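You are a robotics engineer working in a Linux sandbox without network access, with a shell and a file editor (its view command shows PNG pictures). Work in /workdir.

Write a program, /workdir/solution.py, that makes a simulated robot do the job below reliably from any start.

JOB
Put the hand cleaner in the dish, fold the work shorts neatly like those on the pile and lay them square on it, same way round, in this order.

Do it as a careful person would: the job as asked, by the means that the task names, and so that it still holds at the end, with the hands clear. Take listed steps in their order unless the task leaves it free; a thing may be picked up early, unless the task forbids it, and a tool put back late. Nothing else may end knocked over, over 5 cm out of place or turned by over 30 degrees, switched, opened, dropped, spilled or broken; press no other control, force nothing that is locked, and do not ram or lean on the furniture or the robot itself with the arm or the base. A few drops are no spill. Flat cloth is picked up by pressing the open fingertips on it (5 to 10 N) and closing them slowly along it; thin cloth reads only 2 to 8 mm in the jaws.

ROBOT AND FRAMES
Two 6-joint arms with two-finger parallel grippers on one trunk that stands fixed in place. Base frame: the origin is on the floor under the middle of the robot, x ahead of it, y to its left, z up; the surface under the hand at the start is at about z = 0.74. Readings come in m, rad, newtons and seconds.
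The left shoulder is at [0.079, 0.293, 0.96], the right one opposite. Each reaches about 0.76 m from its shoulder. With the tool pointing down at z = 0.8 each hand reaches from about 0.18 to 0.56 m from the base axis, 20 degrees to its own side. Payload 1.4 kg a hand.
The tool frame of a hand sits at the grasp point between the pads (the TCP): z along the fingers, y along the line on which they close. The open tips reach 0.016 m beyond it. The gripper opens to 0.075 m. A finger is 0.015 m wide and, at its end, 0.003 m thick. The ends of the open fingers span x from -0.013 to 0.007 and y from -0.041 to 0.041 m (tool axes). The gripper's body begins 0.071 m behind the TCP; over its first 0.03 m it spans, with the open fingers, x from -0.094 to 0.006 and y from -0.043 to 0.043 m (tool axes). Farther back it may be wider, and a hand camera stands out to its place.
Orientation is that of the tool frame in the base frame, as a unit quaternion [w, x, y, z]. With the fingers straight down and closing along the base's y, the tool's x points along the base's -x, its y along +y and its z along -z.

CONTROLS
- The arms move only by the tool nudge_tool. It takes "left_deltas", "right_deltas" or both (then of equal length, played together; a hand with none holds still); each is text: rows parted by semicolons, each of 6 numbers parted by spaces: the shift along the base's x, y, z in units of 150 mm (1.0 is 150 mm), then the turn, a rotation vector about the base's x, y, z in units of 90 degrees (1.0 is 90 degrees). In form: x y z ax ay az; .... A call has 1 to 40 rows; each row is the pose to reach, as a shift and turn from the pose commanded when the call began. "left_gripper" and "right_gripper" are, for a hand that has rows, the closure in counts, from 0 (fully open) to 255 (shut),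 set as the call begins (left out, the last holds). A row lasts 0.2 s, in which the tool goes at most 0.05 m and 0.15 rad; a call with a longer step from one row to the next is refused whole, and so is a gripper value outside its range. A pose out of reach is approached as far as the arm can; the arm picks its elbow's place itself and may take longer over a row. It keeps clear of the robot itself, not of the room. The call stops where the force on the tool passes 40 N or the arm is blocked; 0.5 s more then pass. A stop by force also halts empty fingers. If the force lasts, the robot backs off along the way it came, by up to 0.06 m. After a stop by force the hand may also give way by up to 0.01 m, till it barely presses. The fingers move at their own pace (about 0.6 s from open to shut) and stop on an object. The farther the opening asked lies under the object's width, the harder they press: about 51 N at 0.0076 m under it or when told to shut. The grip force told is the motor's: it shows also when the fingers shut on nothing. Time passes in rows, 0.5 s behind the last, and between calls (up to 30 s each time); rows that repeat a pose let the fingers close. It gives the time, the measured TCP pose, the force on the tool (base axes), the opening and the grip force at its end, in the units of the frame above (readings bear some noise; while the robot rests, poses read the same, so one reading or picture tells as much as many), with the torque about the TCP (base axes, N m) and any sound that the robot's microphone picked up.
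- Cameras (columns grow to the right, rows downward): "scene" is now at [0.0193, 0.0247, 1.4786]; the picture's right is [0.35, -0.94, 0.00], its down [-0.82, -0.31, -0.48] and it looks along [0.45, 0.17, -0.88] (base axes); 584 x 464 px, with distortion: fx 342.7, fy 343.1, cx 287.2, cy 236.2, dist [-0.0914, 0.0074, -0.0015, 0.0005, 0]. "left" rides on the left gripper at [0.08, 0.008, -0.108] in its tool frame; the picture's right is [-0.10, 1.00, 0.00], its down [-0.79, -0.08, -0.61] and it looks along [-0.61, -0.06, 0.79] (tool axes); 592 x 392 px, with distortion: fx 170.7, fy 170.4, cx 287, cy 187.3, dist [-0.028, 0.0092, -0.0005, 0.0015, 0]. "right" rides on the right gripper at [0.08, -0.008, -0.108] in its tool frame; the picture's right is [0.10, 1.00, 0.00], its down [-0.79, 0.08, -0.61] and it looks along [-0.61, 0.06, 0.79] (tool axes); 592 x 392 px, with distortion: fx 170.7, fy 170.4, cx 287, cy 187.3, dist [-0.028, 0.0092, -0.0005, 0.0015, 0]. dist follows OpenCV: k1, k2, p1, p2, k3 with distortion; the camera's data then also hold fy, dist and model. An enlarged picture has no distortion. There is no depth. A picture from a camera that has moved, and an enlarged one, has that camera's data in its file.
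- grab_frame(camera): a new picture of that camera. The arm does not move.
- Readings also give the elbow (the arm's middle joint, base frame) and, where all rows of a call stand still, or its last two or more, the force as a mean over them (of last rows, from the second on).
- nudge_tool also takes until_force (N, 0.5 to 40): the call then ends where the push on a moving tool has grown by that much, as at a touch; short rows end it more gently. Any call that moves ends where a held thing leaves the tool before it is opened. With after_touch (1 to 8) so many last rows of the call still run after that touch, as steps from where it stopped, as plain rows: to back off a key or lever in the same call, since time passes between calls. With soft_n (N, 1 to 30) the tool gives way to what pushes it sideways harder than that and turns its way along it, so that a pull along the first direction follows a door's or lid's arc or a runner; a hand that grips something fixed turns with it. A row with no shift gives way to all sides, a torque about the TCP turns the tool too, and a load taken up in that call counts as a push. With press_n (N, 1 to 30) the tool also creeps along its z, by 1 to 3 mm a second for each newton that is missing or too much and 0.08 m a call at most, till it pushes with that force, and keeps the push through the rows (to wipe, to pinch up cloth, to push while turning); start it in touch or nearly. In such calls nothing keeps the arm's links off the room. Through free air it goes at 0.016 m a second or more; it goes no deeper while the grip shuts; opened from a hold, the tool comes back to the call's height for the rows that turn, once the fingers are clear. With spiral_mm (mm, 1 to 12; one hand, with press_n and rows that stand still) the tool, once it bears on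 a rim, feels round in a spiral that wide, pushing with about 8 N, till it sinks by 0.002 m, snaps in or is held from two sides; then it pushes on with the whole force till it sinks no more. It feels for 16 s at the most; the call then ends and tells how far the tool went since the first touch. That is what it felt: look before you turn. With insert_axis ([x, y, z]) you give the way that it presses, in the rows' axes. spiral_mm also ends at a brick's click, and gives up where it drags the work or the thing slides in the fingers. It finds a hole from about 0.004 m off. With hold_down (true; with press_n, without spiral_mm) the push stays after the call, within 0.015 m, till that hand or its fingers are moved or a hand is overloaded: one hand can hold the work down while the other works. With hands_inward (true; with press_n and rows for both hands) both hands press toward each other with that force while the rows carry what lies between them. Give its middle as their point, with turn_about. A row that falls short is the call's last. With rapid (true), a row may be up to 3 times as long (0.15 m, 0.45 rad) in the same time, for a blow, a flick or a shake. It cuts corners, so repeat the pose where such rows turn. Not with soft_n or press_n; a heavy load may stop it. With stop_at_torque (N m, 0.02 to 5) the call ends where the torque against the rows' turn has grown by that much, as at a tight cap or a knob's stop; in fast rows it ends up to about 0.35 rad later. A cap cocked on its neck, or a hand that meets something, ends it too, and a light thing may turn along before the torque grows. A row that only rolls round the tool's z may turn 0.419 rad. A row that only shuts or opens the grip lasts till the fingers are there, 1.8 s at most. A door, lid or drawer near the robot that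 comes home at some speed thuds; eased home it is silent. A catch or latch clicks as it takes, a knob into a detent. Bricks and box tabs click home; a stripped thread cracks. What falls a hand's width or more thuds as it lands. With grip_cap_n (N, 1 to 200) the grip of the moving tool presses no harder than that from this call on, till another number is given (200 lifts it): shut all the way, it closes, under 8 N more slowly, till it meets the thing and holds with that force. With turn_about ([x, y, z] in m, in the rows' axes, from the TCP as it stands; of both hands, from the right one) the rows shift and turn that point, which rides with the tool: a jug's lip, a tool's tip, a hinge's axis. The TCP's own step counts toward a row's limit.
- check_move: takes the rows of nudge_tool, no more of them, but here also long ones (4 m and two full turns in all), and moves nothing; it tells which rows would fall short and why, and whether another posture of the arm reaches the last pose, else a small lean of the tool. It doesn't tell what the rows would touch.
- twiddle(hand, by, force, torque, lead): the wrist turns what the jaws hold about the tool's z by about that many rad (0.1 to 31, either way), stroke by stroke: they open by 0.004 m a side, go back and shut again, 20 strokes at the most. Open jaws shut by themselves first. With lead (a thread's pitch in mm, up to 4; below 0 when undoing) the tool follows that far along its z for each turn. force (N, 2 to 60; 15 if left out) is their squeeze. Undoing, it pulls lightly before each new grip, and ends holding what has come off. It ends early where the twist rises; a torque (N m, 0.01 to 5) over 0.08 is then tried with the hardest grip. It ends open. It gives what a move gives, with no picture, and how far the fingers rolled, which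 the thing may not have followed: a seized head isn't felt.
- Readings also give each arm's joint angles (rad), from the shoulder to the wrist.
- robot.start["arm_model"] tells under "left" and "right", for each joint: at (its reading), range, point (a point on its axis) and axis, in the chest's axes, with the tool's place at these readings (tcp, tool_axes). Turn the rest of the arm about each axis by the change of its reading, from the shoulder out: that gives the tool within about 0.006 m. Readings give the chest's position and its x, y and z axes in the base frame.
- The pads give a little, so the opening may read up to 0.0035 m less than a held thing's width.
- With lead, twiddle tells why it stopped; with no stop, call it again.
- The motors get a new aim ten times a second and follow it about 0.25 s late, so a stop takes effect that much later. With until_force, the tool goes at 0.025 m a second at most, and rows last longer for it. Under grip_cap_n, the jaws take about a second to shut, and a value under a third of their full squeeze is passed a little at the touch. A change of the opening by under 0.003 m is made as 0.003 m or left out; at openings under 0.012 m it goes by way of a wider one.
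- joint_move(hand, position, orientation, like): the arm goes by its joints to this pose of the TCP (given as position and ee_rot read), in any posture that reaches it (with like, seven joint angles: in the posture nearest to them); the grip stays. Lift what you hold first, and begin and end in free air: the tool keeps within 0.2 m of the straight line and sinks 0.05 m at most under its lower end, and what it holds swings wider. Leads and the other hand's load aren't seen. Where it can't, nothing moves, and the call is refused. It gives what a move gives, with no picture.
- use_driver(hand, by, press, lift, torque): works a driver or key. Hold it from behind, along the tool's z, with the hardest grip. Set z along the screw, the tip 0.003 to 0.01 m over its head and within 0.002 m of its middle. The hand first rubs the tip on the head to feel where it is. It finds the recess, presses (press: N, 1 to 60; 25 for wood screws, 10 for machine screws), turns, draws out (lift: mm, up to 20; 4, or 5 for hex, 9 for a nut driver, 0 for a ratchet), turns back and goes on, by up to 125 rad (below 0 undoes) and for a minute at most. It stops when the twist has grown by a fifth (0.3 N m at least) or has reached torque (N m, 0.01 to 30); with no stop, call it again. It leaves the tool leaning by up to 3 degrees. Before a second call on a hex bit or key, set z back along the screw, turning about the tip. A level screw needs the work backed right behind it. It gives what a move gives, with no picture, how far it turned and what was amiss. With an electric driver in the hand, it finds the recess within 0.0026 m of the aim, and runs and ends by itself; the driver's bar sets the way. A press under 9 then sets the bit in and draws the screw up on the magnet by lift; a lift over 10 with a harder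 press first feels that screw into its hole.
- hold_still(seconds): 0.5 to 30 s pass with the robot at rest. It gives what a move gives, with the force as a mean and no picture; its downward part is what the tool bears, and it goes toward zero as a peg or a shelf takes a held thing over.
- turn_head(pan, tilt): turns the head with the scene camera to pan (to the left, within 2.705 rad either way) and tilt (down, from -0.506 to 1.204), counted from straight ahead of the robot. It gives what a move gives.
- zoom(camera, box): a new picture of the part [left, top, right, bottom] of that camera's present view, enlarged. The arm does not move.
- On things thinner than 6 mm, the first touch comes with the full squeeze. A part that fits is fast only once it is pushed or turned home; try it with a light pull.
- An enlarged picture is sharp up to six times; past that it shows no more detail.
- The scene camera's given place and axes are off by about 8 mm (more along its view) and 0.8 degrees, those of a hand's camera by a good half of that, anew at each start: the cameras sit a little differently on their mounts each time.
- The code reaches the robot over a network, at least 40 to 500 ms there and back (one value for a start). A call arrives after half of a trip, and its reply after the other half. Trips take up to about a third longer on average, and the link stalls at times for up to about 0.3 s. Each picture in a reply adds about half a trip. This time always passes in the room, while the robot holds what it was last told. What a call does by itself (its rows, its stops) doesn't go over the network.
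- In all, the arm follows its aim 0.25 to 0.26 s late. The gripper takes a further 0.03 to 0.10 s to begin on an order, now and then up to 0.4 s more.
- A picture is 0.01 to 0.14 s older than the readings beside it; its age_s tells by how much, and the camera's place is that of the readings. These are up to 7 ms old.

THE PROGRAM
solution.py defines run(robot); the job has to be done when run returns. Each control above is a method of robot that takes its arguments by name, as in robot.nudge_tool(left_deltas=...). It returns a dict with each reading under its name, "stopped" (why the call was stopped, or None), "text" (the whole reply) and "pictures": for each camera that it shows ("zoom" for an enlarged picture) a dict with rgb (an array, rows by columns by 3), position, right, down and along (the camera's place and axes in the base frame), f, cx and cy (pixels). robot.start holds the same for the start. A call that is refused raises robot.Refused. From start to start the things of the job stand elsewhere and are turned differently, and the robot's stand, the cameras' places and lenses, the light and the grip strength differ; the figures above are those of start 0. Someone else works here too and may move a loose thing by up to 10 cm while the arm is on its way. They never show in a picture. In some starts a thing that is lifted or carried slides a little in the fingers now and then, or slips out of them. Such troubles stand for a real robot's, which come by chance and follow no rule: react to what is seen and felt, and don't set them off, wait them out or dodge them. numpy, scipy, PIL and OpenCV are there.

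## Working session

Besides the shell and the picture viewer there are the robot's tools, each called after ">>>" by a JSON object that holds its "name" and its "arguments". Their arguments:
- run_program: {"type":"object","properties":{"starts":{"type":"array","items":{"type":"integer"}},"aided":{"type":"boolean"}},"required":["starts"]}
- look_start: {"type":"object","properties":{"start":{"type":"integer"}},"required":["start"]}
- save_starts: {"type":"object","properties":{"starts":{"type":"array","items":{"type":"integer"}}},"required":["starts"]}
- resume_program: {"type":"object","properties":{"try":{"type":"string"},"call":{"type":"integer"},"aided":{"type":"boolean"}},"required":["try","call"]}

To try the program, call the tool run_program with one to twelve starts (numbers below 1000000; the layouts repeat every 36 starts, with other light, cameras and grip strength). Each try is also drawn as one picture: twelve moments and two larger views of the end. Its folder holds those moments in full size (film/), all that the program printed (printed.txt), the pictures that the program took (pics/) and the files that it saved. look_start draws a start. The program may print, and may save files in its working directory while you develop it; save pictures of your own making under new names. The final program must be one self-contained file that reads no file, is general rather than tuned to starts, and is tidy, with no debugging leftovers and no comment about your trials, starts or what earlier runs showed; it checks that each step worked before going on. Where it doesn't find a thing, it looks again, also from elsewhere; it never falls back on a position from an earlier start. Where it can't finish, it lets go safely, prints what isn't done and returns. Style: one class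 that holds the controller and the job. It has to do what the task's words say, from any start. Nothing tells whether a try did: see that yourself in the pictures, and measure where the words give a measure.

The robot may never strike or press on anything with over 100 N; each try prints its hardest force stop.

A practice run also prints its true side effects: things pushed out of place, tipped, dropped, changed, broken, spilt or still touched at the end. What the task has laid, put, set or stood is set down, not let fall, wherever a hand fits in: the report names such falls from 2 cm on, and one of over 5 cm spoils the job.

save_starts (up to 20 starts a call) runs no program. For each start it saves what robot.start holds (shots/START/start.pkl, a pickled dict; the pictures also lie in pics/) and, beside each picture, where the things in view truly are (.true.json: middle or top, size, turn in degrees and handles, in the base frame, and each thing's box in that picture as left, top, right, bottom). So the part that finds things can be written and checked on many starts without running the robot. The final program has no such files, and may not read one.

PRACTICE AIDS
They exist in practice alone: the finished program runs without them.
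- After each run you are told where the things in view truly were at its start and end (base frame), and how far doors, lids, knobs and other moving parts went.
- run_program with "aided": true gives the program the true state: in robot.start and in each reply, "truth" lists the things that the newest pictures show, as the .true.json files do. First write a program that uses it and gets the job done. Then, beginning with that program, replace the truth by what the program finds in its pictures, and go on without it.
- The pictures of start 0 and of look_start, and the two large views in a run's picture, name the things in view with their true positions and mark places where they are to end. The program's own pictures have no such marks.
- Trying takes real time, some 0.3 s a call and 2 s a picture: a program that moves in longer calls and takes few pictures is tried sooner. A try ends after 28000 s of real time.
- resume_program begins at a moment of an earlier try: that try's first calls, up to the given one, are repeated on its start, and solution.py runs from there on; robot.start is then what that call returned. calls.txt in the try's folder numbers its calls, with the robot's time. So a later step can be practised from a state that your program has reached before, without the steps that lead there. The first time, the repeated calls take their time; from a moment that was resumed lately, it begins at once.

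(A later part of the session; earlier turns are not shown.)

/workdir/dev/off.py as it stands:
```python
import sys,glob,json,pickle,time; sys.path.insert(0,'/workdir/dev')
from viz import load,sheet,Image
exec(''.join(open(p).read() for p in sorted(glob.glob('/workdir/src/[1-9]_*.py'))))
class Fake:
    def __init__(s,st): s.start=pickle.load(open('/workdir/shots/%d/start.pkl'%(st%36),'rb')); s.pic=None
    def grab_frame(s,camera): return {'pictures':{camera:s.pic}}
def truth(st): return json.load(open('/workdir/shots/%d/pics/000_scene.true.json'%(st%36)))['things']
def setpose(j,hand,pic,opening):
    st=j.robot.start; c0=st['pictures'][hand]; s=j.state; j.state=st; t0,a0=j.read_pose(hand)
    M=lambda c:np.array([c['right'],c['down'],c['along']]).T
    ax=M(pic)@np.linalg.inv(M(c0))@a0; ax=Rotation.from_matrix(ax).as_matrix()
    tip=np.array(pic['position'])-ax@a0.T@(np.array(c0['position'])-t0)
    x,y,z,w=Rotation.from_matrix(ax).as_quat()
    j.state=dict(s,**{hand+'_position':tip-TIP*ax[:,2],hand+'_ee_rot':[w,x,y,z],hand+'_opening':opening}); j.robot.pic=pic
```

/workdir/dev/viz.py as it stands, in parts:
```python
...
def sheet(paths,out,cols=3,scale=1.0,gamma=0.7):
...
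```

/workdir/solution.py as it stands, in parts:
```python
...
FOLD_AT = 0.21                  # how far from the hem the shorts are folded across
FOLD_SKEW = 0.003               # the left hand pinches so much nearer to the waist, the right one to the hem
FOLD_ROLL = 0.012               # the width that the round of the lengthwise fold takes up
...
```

View /workdir/pics/a.png

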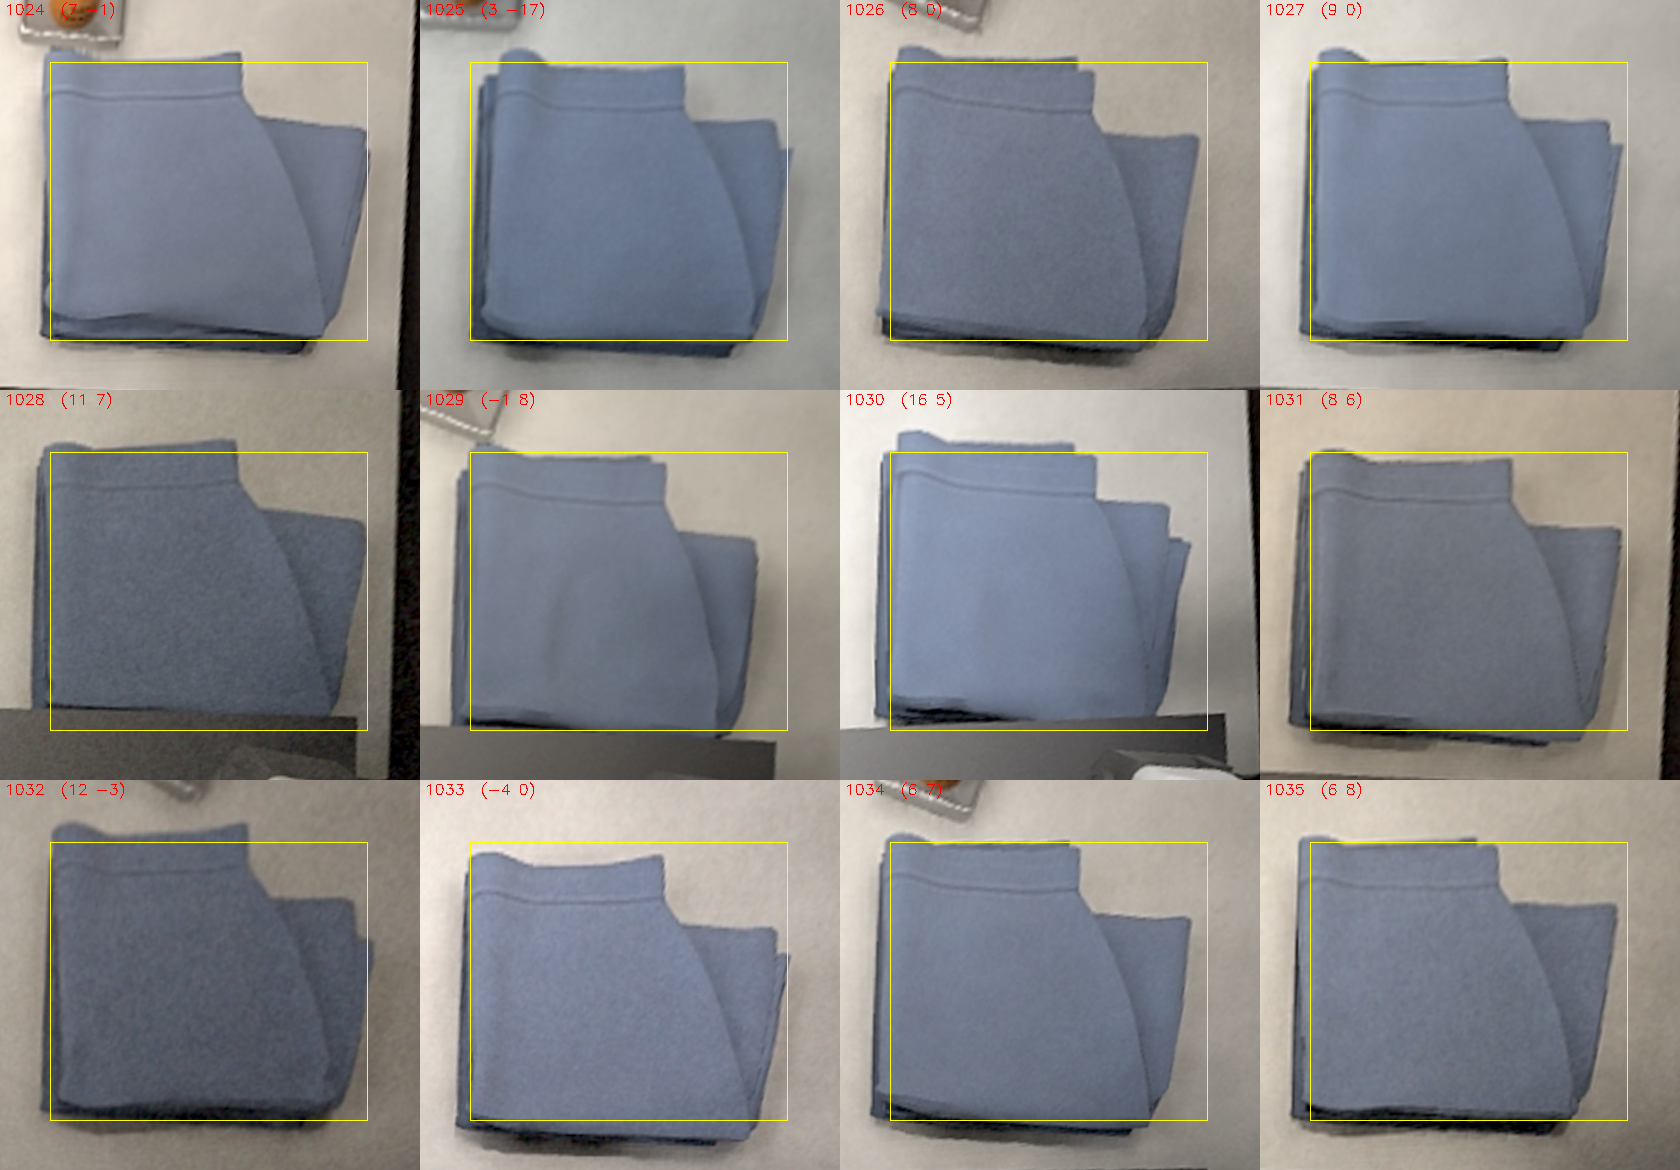

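```bash
cd /workdir/dev; python - <<'EOF'
from viz import *
import glob
fs=sorted(glob.glob('/workdir/runs/156_start1029/pics/*scene.png'))[1:]
print([f[-13:-10] for f in fs])
ims=[]
for f in [fs[0],fs[1]]+fs[-8:-2]:
    im=np.array(Image.open(f).convert('RGB').crop((310,130,490,290)).resize((405,360),Image.BICUBIC))
    ims.append((255*(im/255.)**0.65).astype(np.uint8))
sheet(ims,'/workdir/pics/a.png',4,1.0)
EOF
```

```text
['003', '038', '051', '063', '067', '074', '076', '104', '110', '114', '128', '138', '139']
```

View /workdir/pics/a.png

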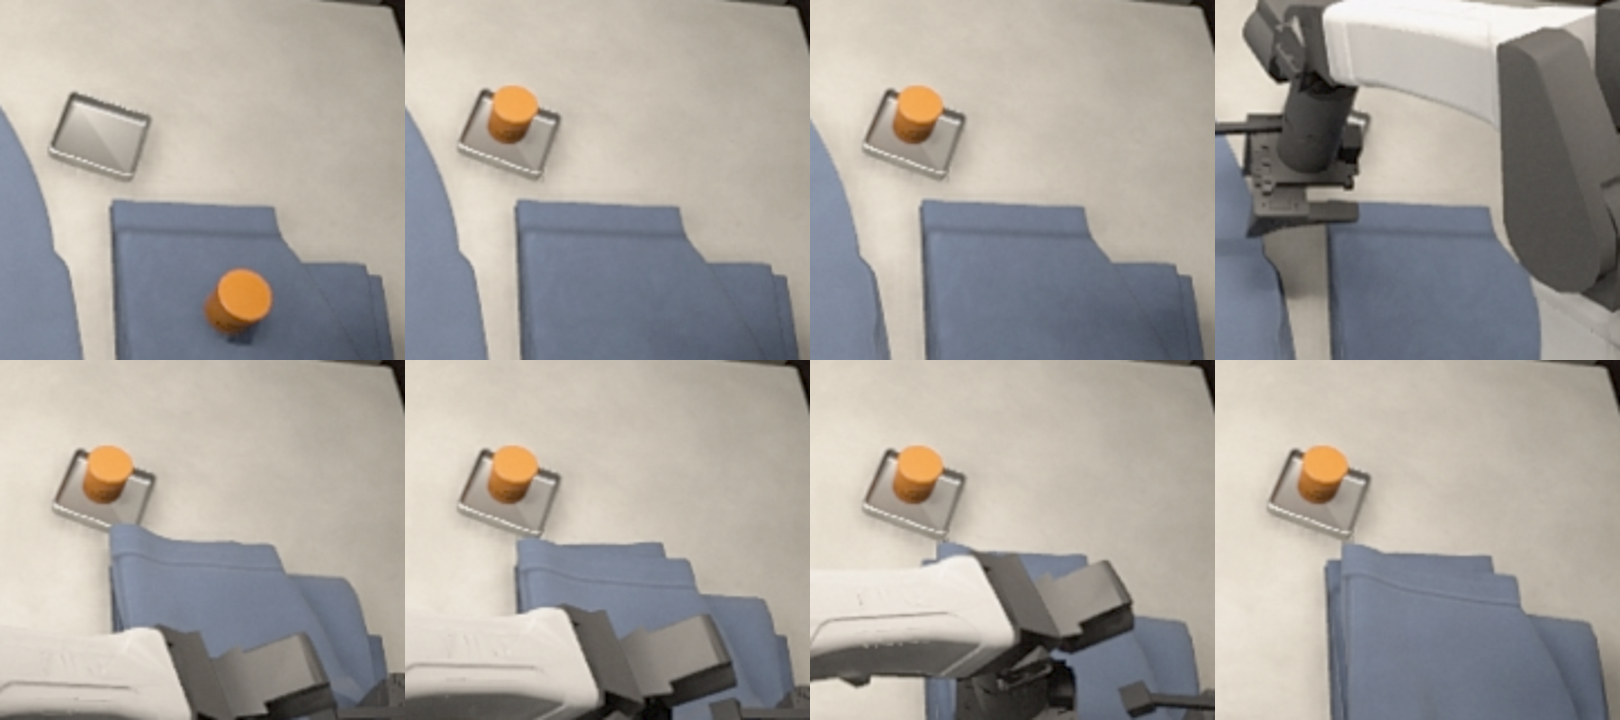

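```bash
cd /workdir; sed -i 's/^FOLD_SKEW = 0.003               #/FOLD_SKEW = 0.0038              #/' src/*.py; cat src/*.py > solution.py; python -m py_compile solution.py && cp -r src dev/src_157; grep -n "FOLD_SKEW =" solution.py
```

```text
34:FOLD_SKEW = 0.0038              # the left hand pinches so much nearer to the waist, the right one to the hem
```

>>> {"name": "run_program", "arguments": {"starts": [1036,1037,1038,1039,1040,1041,1042,1043,1044,1045,1046,1047]}}

```text
start 1036: the program ran to its end; ended at 185 s after 115 calls; force stops 0; side effects: none; picture: runs/157_start1036/film.png
truly, at the start (base frame, m): hand cleaner middle [0.365, -0.35, 0.798], turned -90.0 degrees; dish top [0.629, -0.354, 0.744], turned -67.0 degrees; blue work shorts middle [0.468, 0.14, 0.743], its own corners (two of the hem, then the upper outer ends) [[0.214, 0.444, 0.746], [0.247, -0.189, 0.746], [0.72, -0.046, 0.747], [0.699, 0.347, 0.751]], the middle of its top edge [0.71, 0.152, 0.742], 100% lying open; folded blue shorts middle [0.369, -0.394, 0.764], turned -89.0 degrees; folded blue shorts middle [0.349, -0.397, 0.748], turned -91.0 degrees; dish middle [0.629, -0.354, 0.75], turned -67.0 degrees
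truly, at the end (base frame, m): hand cleaner middle [0.631, -0.355, 0.77], turned -64.0 degrees; dish top [0.629, -0.354, 0.744], turned -67.0 degrees; blue work shorts middle [0.355, -0.372, 0.781], its own corners (two of the hem, then the upper outer ends) [[0.418, -0.557, 0.772], [0.445, -0.543, 0.771], [0.5, -0.432, 0.775], [0.495, -0.425, 0.794]], the middle of its top edge [0.499, -0.238, 0.787], 31% lying open; folded blue shorts middle [0.367, -0.393, 0.764], turned -88.0 degrees; folded blue shorts middle [0.349, -0.396, 0.748], turned -91.0 degrees
Done.

start 1037: the program ran to its end; ended at 146 s after 112 calls; force stops 0; side effects: none; picture: runs/157_start1037/film.png
truly, at the start (base frame, m): hand cleaner middle [0.314, -0.305, 0.798], turned -86.0 degrees; dish top [0.666, -0.213, 0.744], turned -82.0 degrees; blue work shorts middle [0.418, 0.19, 0.743], its own corners (two of the hem, then the upper outer ends) [[0.164, 0.494, 0.746], [0.197, -0.139, 0.746], [0.67, 0.004, 0.747], [0.649, 0.397, 0.751]], the middle of its top edge [0.66, 0.202, 0.742], 100% lying open; folded blue shorts middle [0.321, -0.348, 0.764], turned -84.0 degrees; folded blue shorts middle [0.303, -0.349, 0.748], turned -87.0 degrees
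truly, at the end (base frame, m): hand cleaner middle [0.667, -0.217, 0.77], turned -30.0 degrees; dish top [0.666, -0.213, 0.744], turned -82.0 degrees; blue work shorts middle [0.306, -0.331, 0.781], its own corners (two of the hem, then the upper outer ends) [[0.382, -0.511, 0.767], [0.402, -0.505, 0.773], [0.453, -0.375, 0.774], [0.451, -0.368, 0.791]], the middle of its top edge [0.431, -0.181, 0.784], 31% lying open; folded blue shorts middle [0.321, -0.348, 0.764], turned -84.0 degrees
Done.

start 1038: the program ran to its end; ended at 198 s after 129 calls; force stops 0; side effects: none; picture: runs/157_start1038/film.png
truly, at the start (base frame, m): hand cleaner middle [0.328, -0.231, 0.798], turned -88.0 degrees; dish top [0.586, -0.162, 0.744], turned -112.0 degrees; blue work shorts middle [0.418, 0.24, 0.743], its own corners (two of the hem, then the upper outer ends) [[0.164, 0.544, 0.746], [0.197, -0.089, 0.746], [0.67, 0.054, 0.747], [0.649, 0.447, 0.751]], the middle of its top edge [0.66, 0.252, 0.742], 100% lying open; folded blue shorts middle [0.333, -0.275, 0.764], turned -87.0 degrees; folded blue shorts middle [0.314, -0.277, 0.748], turned -90.0 degrees; dish middle [0.586, -0.162, 0.75], turned -112.0 degrees
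truly, at the end (base frame, m): hand cleaner middle [0.588, -0.166, 0.77], turned -46.0 degrees; dish top [0.586, -0.162, 0.744], turned -112.0 degrees; blue work shorts middle [0.319, -0.248, 0.782], its own corners (two of the hem, then the upper outer ends) [[0.386, -0.423, 0.773], [0.4, -0.427, 0.784], [0.476, -0.28, 0.774], [0.465, -0.292, 0.788]], the middle of its top edge [0.451, -0.099, 0.785], 30% lying open; folded blue shorts middle [0.333, -0.275, 0.764], turned -87.0 degrees
Done.

start 1039: the program ran to its end; ended at 174 s after 108 calls; force stops 0; side effects: none; picture: runs/157_start1039/film.png
truly, at the start (base frame, m): hand cleaner middle [0.325, -0.235, 0.798], turned -95.0 degrees; dish top [0.62, -0.064, 0.744], turned -123.0 degrees; blue work shorts middle [0.421, 0.344, 0.743], its own corners (two of the hem, then the upper outer ends) [[0.155, 0.637, 0.746], [0.214, 0.006, 0.746], [0.68, 0.169, 0.747], [0.643, 0.56, 0.751]], the middle of its top edge [0.662, 0.366, 0.742], 100% lying open; folded blue shorts middle [0.326, -0.278, 0.764], turned -94.0 degrees; folded blue shorts middle [0.305, -0.274, 0.748], turned -97.0 degrees; dish middle [0.62, -0.064, 0.75], turned -123.0 degrees
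truly, at the end (base frame, m): hand cleaner middle [0.622, -0.066, 0.77], turned -43.0 degrees; dish top [0.62, -0.064, 0.744], turned -123.0 degrees; blue work shorts middle [0.319, -0.255, 0.781], its own corners (two of the hem, then the upper outer ends) [[0.354, -0.442, 0.771], [0.368, -0.444, 0.785], [0.468, -0.319, 0.772], [0.457, -0.318, 0.794]], the middle of its top edge [0.471, -0.128, 0.788], 31% lying open
Done.

start 1040: the program ran to its end; ended at 171 s after 104 calls; force stops 0; side effects: none; picture: runs/157_start1040/film.png
truly, at the start (base frame, m): hand cleaner middle [0.308, -0.231, 0.798], turned -90.0 degrees; dish top [0.552, -0.072, 0.744], turned -53.0 degrees; blue work shorts middle [0.418, 0.29, 0.743], its own corners (two of the hem, then the upper outer ends) [[0.164, 0.594, 0.746], [0.197, -0.039, 0.746], [0.67, 0.104, 0.747], [0.649, 0.497, 0.751]], the middle of its top edge [0.66, 0.302, 0.742], 100% lying open; folded blue shorts middle [0.312, -0.275, 0.764], turned -89.0 degrees; folded blue shorts middle [0.293, -0.278, 0.748], turned -92.0 degrees; dish middle [0.552, -0.072, 0.75], turned -53.0 degrees
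truly, at the end (base frame, m): hand cleaner middle [0.554, -0.074, 0.77], turned -33.0 degrees; dish top [0.552, -0.072, 0.744], turned -53.0 degrees; blue work shorts middle [0.306, -0.254, 0.781], its own corners (two of the hem, then the upper outer ends) [[0.392, -0.413, 0.763], [0.403, -0.414, 0.775], [0.45, -0.313, 0.773], [0.446, -0.313, 0.792]], the middle of its top edge [0.445, -0.123, 0.788], 30% lying open
Done.

start 1041: the program ran to its end; ended at 153 s after 108 calls; force stops 0; side effects: none; picture: runs/157_start1041/film.png
truly, at the start (base frame, m): hand cleaner middle [0.365, -0.256, 0.798], turned -90.0 degrees; dish top [0.639, -0.134, 0.744], turned -94.0 degrees; blue work shorts middle [0.458, 0.296, 0.743], its own corners (two of the hem, then the upper outer ends) [[0.195, 0.592, 0.746], [0.247, -0.04, 0.746], [0.715, 0.118, 0.747], [0.682, 0.509, 0.751]], the middle of its top edge [0.699, 0.315, 0.742], 100% lying open; folded blue shorts middle [0.37, -0.3, 0.764], turned -89.0 degrees; folded blue shorts middle [0.35, -0.303, 0.748], turned -91.0 degrees
truly, at the end (base frame, m): hand cleaner middle [0.635, -0.136, 0.77], turned -59.0 degrees; dish top [0.639, -0.134, 0.744], turned -94.0 degrees; blue work shorts middle [0.363, -0.275, 0.781], its own corners (two of the hem, then the upper outer ends) [[0.436, -0.453, 0.77], [0.452, -0.441, 0.776], [0.512, -0.333, 0.773], [0.5, -0.334, 0.79]], the middle of its top edge [0.504, -0.145, 0.795], 31% lying open; folded blue shorts middle [0.37, -0.3, 0.764], turned -89.0 degrees
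Done.

start 1042: the program ran to its end; ended at 182 s after 107 calls; force stops 0; side effects: none; picture: runs/157_start1042/film.png
truly, at the start (base frame, m): hand cleaner middle [0.321, -0.247, 0.798], turned -91.0 degrees; dish top [0.647, -0.164, 0.744], turned -91.0 degrees; blue work shorts middle [0.443, 0.31, 0.743], its own corners (two of the hem, then the upper outer ends) [[0.159, 0.586, 0.747], [0.258, -0.041, 0.746], [0.713, 0.151, 0.747], [0.651, 0.539, 0.751]], the middle of its top edge [0.682, 0.347, 0.742], 100% lying open; folded blue shorts middle [0.324, -0.291, 0.764], turned -90.0 degrees; folded blue shorts middle [0.305, -0.293, 0.748], turned -93.0 degrees; dish middle [0.647, -0.164, 0.75], turned -91.0 degrees
truly, at the end (base frame, m): hand cleaner middle [0.642, -0.167, 0.77], turned -51.0 degrees; dish top [0.647, -0.164, 0.744], turned -91.0 degrees; blue work shorts middle [0.311, -0.274, 0.781], its own corners (two of the hem, then the upper outer ends) [[0.38, -0.447, 0.77], [0.397, -0.448, 0.781], [0.47, -0.305, 0.773], [0.456, -0.33, 0.787]], the middle of its top edge [0.451, -0.134, 0.796], 32% lying open; folded blue shorts middle [0.324, -0.291, 0.764], turned -90.0 degrees
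Done.

start 1043: the program ran to its end; ended at 164 s after 110 calls; force stops 0; side effects: none; picture: runs/157_start1043/film.png
truly, at the start (base frame, m): hand cleaner middle [0.429, -0.266, 0.798], turned -93.0 degrees; dish top [0.758, -0.185, 0.744], turned -57.0 degrees; blue work shorts middle [0.518, 0.24, 0.743], its own corners (two of the hem, then the upper outer ends) [[0.264, 0.544, 0.746], [0.297, -0.089, 0.746], [0.77, 0.054, 0.747], [0.749, 0.446, 0.751]], the middle of its top edge [0.76, 0.252, 0.742], 100% lying open; folded blue shorts middle [0.431, -0.309, 0.764], turned -92.0 degrees; folded blue shorts middle [0.411, -0.308, 0.748], turned -94.0 degrees
truly, at the end (base frame, m): hand cleaner middle [0.75, -0.187, 0.77], turned -87.0 degrees; dish top [0.758, -0.185, 0.744], turned -57.0 degrees; blue work shorts middle [0.418, -0.286, 0.78], its own corners (two of the hem, then the upper outer ends) [[0.456, -0.476, 0.766], [0.48, -0.472, 0.774], [0.568, -0.345, 0.774], [0.565, -0.336, 0.792]], the middle of its top edge [0.567, -0.149, 0.786], 32% lying open; folded blue shorts middle [0.431, -0.309, 0.764], turned -92.0 degrees
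Done.

start 1044: the program ran to its end; ended at 163 s after 104 calls; force stops 0; side effects: none; picture: runs/157_start1044/film.png
truly, at the start (base frame, m): hand cleaner middle [0.41, -0.249, 0.798], turned -87.0 degrees; dish top [0.661, -0.146, 0.744], turned -82.0 degrees; blue work shorts middle [0.5, 0.342, 0.743], its own corners (two of the hem, then the upper outer ends) [[0.238, 0.639, 0.746], [0.288, 0.007, 0.746], [0.756, 0.163, 0.747], [0.725, 0.555, 0.751]], the middle of its top edge [0.741, 0.361, 0.742], 100% lying open; folded blue shorts middle [0.416, -0.293, 0.764], turned -86.0 degrees; folded blue shorts middle [0.397, -0.294, 0.748], turned -88.0 degrees; dish middle [0.661, -0.146, 0.75], turned -82.0 degrees
truly, at the end (base frame, m): hand cleaner middle [0.656, -0.146, 0.77], turned -74.0 degrees; dish top [0.661, -0.146, 0.744], turned -82.0 degrees; blue work shorts middle [0.411, -0.269, 0.781], its own corners (two of the hem, then the upper outer ends) [[0.483, -0.457, 0.766], [0.498, -0.444, 0.778], [0.567, -0.293, 0.773], [0.554, -0.324, 0.784]], the middle of its top edge [0.541, -0.127, 0.793], 32% lying open; folded blue shorts middle [0.416, -0.293, 0.764], turned -86.0 degrees
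Done.

start 1045: the program ran to its end; ended at 262 s after 170 calls; force stops 0; side effects: none; picture: runs/157_start1045/film.png
truly, at the start (base frame, m): hand cleaner middle [0.359, -0.243, 0.798], turned -92.0 degrees; blue work shorts middle [0.468, 0.29, 0.743], its own corners (two of the hem, then the upper outer ends) [[0.214, 0.594, 0.746], [0.247, -0.039, 0.746], [0.72, 0.104, 0.747], [0.699, 0.497, 0.751]], the middle of its top edge [0.71, 0.302, 0.742], 100% lying open; folded blue shorts middle [0.362, -0.287, 0.764], turned -90.0 degrees; folded blue shorts middle [0.342, -0.288, 0.748], turned -93.0 degrees
truly, at the end (base frame, m): hand cleaner middle [0.721, -0.106, 0.77], turned -62.0 degrees; dish top [0.721, -0.102, 0.744], turned -60.0 degrees; blue work shorts middle [0.352, -0.259, 0.781], its own corners (two of the hem, then the upper outer ends) [[0.421, -0.421, 0.773], [0.422, -0.442, 0.77], [0.5, -0.331, 0.775], [0.474, -0.328, 0.793]], the middle of its top edge [0.502, -0.139, 0.789], 31% lying open; folded blue shorts middle [0.36, -0.286, 0.764], turned -90.0 degrees; folded blue shorts middle [0.341, -0.288, 0.748], turned -93.0 degrees
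Done.

start 1046: the program ran to its end; ended at 175 s after 109 calls; force stops 0; side effects: none; picture: runs/157_start1046/film.png
truly, at the start (base frame, m): hand cleaner middle [0.371, -0.301, 0.798], turned -89.0 degrees; dish top [0.72, -0.162, 0.744], turned -78.0 degrees; blue work shorts middle [0.468, 0.24, 0.743], its own corners (two of the hem, then the upper outer ends) [[0.214, 0.544, 0.746], [0.247, -0.089, 0.746], [0.72, 0.054, 0.747], [0.699, 0.447, 0.751]], the middle of its top edge [0.71, 0.252, 0.742], 100% lying open; folded blue shorts middle [0.376, -0.344, 0.764], turned -88.0 degrees; folded blue shorts middle [0.356, -0.347, 0.748], turned -90.0 degrees
truly, at the end (base frame, m): hand cleaner middle [0.721, -0.161, 0.77], turned -53.0 degrees; dish top [0.72, -0.162, 0.744], turned -78.0 degrees; blue work shorts middle [0.365, -0.323, 0.781], its own corners (two of the hem, then the upper outer ends) [[0.441, -0.493, 0.772], [0.457, -0.486, 0.783], [0.508, -0.38, 0.774], [0.498, -0.396, 0.786]], the middle of its top edge [0.509, -0.201, 0.791], 30% lying open; folded blue shorts middle [0.376, -0.344, 0.764], turned -88.0 degrees; folded blue shorts middle [0.356, -0.347, 0.748], turned -90.0 degrees
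Done.

start 1047: the program ran to its end; ended at 157 s after 110 calls; force stops 0; side effects: none; picture: runs/157_start1047/film.png
truly, at the start (base frame, m): hand cleaner middle [0.367, -0.229, 0.798], turned -87.0 degrees; dish top [0.697, -0.221, 0.744], turned -113.0 degrees; blue work shorts middle [0.468, 0.24, 0.743], its own corners (two of the hem, then the upper outer ends) [[0.214, 0.544, 0.746], [0.247, -0.089, 0.746], [0.72, 0.054, 0.747], [0.699, 0.447, 0.751]], the middle of its top edge [0.71, 0.252, 0.742], 100% lying open; folded blue shorts middle [0.373, -0.272, 0.764], turned -86.0 degrees; folded blue shorts middle [0.355, -0.273, 0.748], turned -88.0 degrees; dish middle [0.697, -0.221, 0.75], turned -113.0 degrees
truly, at the end (base frame, m): hand cleaner middle [0.7, -0.224, 0.77], turned -65.0 degrees; dish top [0.697, -0.221, 0.744], turned -113.0 degrees; blue work shorts middle [0.357, -0.249, 0.781], its own corners (two of the hem, then the upper outer ends) [[0.432, -0.428, 0.773], [0.44, -0.427, 0.787], [0.515, -0.287, 0.775], [0.5, -0.294, 0.788]], the middle of its top edge [0.49, -0.105, 0.797], 31% lying open; folded blue shorts middle [0.373, -0.272, 0.764], turned -86.0 degrees
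Done.
```

```bash
cd /workdir/dev; python meas.py <<EOF
1036 369 -394 -89 418 -557 445 -543 500 -432 495 -425 499 -238
1037 321 -348 -84 382 -511 402 -505 453 -375 451 -368 431 -181
1038 333 -275 -87 386 -423 400 -427 476 -280 465 -292 451 -99
1039 326 -278 -94 354 -442 368 -444 468 -319 457 -318 471 -128
1040 312 -275 -89 392 -413 403 -414 450 -313 446 -313 445 -123
1041 370 -300 -89 436 -453 452 -441 512 -333 500 -334 504 -145
1042 324 -291 -90 380 -447 397 -448 470 -305 456 -330 451 -134
1043 431 -309 -92 456 -476 480 -472 568 -345 565 -336 567 -149
1044 416 -293 -86 483 -457 498 -444 567 -293 554 -324 541 -127
1045 362 -287 -90 421 -421 422 -442 500 -331 474 -328 502 -139
1046 376 -344 -88 441 -493 457 -486 508 -380 498 -396 509 -201
1047 373 -272 -86 432 -428 440 -427 515 -287 500 -294 490 -105
EOF
python w2.py 157 | cut -c1-70; python fin.py 157; cat meas.py; cat w2.py; cat fin.py
```

```text
1036 hems  185 -322 /  212 -308 waists  264 -191 /  269 -198 neck  272   -4  width>=317 far 271
1037 hems  183 -326 /  203 -323 waists  266 -191 /  267 -199 neck  266   -3  width>=323 far 267
1038 hems  184 -309 /  198 -313 waists  270 -182 /  282 -170 neck  266   12  width>=324 far 281
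1039 hems  178 -320 /  192 -321 waists  272 -189 /  284 -189 neck  273    2  width>=322 far 283
1040 hems  217 -297 /  228 -299 waists  272 -198 /  276 -198 neck  275   -8  width>=290 far 276
1041 hems  202 -312 /  219 -300 waists  268 -194 /  280 -193 neck  276   -5  width>=306 far 280
1042 hems  195 -314 /  212 -315 waists  271 -197 /  285 -172 neck  266   -1  width>=314 far 285
1043 hems  170 -324 /  194 -319 waists  274 -180 /  277 -189 neck  269    7  width>=330 far 277
1044 hems  194 -326 /  210 -314 waists  275 -199 /  290 -169 neck  275   -1  width>=325 far 289
1045 hems  198 -292 /  199 -313 waists  251 -199 /  277 -202 neck  279  -10  width>=303 far 279
1046 hems  199 -309 /  215 -303 waists  259 -214 /  270 -199 neck  277  -20  width>=289 far 276
1047 hems  187 -318 /  195 -317 waists  264 -189 /  280 -183 neck  267    0  width>=318 far 279
157 1036 x y  440  138 yaw   3 l r w   -0 -318  318 dif None rims  nan
157 1037 x y  390  188 yaw   3 l r w    6 -322  328 dif None rims  nan
157 1038 x y  390  238 yaw   3 l r w   12 -320  332 dif None rims  nan
157 1039 x y  393  340 yaw   5 l r w    2 -328  330 dif None rims  nan
157 1040 x y  390  288 yaw   3 l r w    2 -304  306 dif None rims  nan
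157 1041 x y  430  292 yaw   4 l r w   -2 -308  306 dif None rims  -28
157 1042 x y  416  304 yaw   9 l r w    6 -322  328 dif None rims  nan
157 1043 x y  490  237 yaw   3 l r w    6 -322  328 dif None rims  nan
157 1044 x y  472  339 yaw   4 l r w    8 -326  334 dif None rims -150
157 1045 x y  440  288 yaw   3 l r w   -0 -312  312 dif None rims  -20
157 1046 x y  440  238 yaw   3 l r w    4 -308  312 dif None rims  nan
157 1047 x y  440  238 yaw   3 l r w    4 -322  326 dif None rims  nan
FOLD_SKEW = 0.0038
"""stdin: start pile_x pile_y pile_yaw  hem1(x y) hem2(x y) waist1(x y) waist2(x y) neck(x y), in mm"""
import sys,numpy as np
for l in sys.stdin:
    if not l.strip(): continue
    a=np.array(l.split(),float); y=np.radians(a[3]+90); R=np.array([[np.cos(y),np.sin(y)],[-np.sin(y),np.cos(y)]])
    L=(a[4:].reshape(-1,2)-a[1:3])@R.T+[139,-158]
    right=min(L[:2,1]); f=lambda p:'%4d %4d'%tuple(np.round(p))
    print(int(a[0]),'hems',f(L[0]),'/',f(L[1]),'waists',f(L[3]),'/',f(L[2]),'neck',f(L[4]),' width>=%d'%(L[4,1]-right),'far %d'%L[2:,0].max())
# outline measures of the finished pile from the last scene picture of whole tries
import sys,glob,os,re; sys.path.insert(0,'/workdir/dev')
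from off import *
from k5 import frames
for r in sys.argv[1].split(','):
  for d in sorted(glob.glob('/workdir/runs/%s_*'%r)):
    st=int(re.search(r'start(\d+)',d).group(1)); j=Job(Fake(st)); S,P=frames(j,st%36)
    ps=sorted(glob.glob(d+'/pics/*_scene.png'))
    j.robot.pic=load(ps[1][:-4]); j.look()
    if not j.find_flat_shorts(): continue
    j.find_pile(); j.robot.pic=load(ps[-1][:-4]); c=j.look()
    top,hem=(j.top_view(c,j.blue(c),PILE_TOP+z)>0.5 for z in (0.02,0.004))
    left=j.sides(j.pile,top,[0.255])[0,0]; right=np.nanmin(j.sides(j.pile,hem,np.arange(0.12,0.26,0.004))[1])
    rims=j.sides(j.pile,top,np.arange(0.28,0.20,-0.01))[1]
    t=open(d+'/printed.txt').read(); m=re.search(r'dif (\d+)',t); sk=re.search(r'FOLD_SKEW = ([\d.]+)|skew = (.*)',open(d+'/solution.py').read())
    y=j.spot(S,0.21,0,0); f=lambda a:' '.join('%4.0f'%(1000*x) for x in np.ravel(a))
    print(r,'%4d'%st,'x y',f(y[:2]),'yaw %3.0f'%S[2],'l r w',f([left,right,left-right]),'dif',m and m.group(1),'rims',f(rims))
  print(sk and sk.group(0))
# top views of the last scene picture of each unaided try in the true pile frame, with the outline's extents
import sys,glob,os,re; sys.path.insert(0,'/workdir/dev')
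from off import *
from k5 import frames
def one(d,z=0.785,res=0.001):
    st=int(re.search(r'start(\d+)',d).group(1)); j=Job(Fake(st)); S,P=frames(j,st%36)
    ps=sorted(glob.glob(d+'/pics/*_scene.png'))
    j.robot.pic=load(ps[1][:-4]); j.look(); j.find_flat_shorts(); j.find_pile(); off=j.local(P,j.pile[None,:2])[0]
    j.robot.pic=load(ps[-1][:-4]); c=j.look()
    U,V=np.meshgrid(np.arange(0.34,-0.05,-res),np.arange(0.05,-0.37,-res),indexing='ij')
    F=np.r_[j.pile[:2],P[2]] if SEEN else P
    uv=j.project(c,j.spot(F,U[...,None],V[...,None],z)).astype(np.float32)
    im=cv2.remap(c['rgb'],uv[...,0],uv[...,1],cv2.INTER_CUBIC); im=(255*(im/255.)**0.65).astype(np.uint8)
    q=lambda u,v:(int((0.05-v)/res),int((0.34-u)/res))
    cv2.rectangle(im,q(0,0),q(0.278,-0.317),(255,255,0),1)
    cv2.putText(im,'%d  (%d %d)'%(st,*(off*1000)),(4,14),0,0.5,(255,0,0),1)
    return im
SEEN=False
if __name__=='__main__':
    ds=[d for p in sys.argv[1].split(',') for d in sorted(glob.glob('/workdir/runs/%s*'%p))]
    sheet([one(d) for d in ds],'/workdir/pics/a.png',4,float(sys.argv[2]) if len(sys.argv)>2 else 1.0)
```

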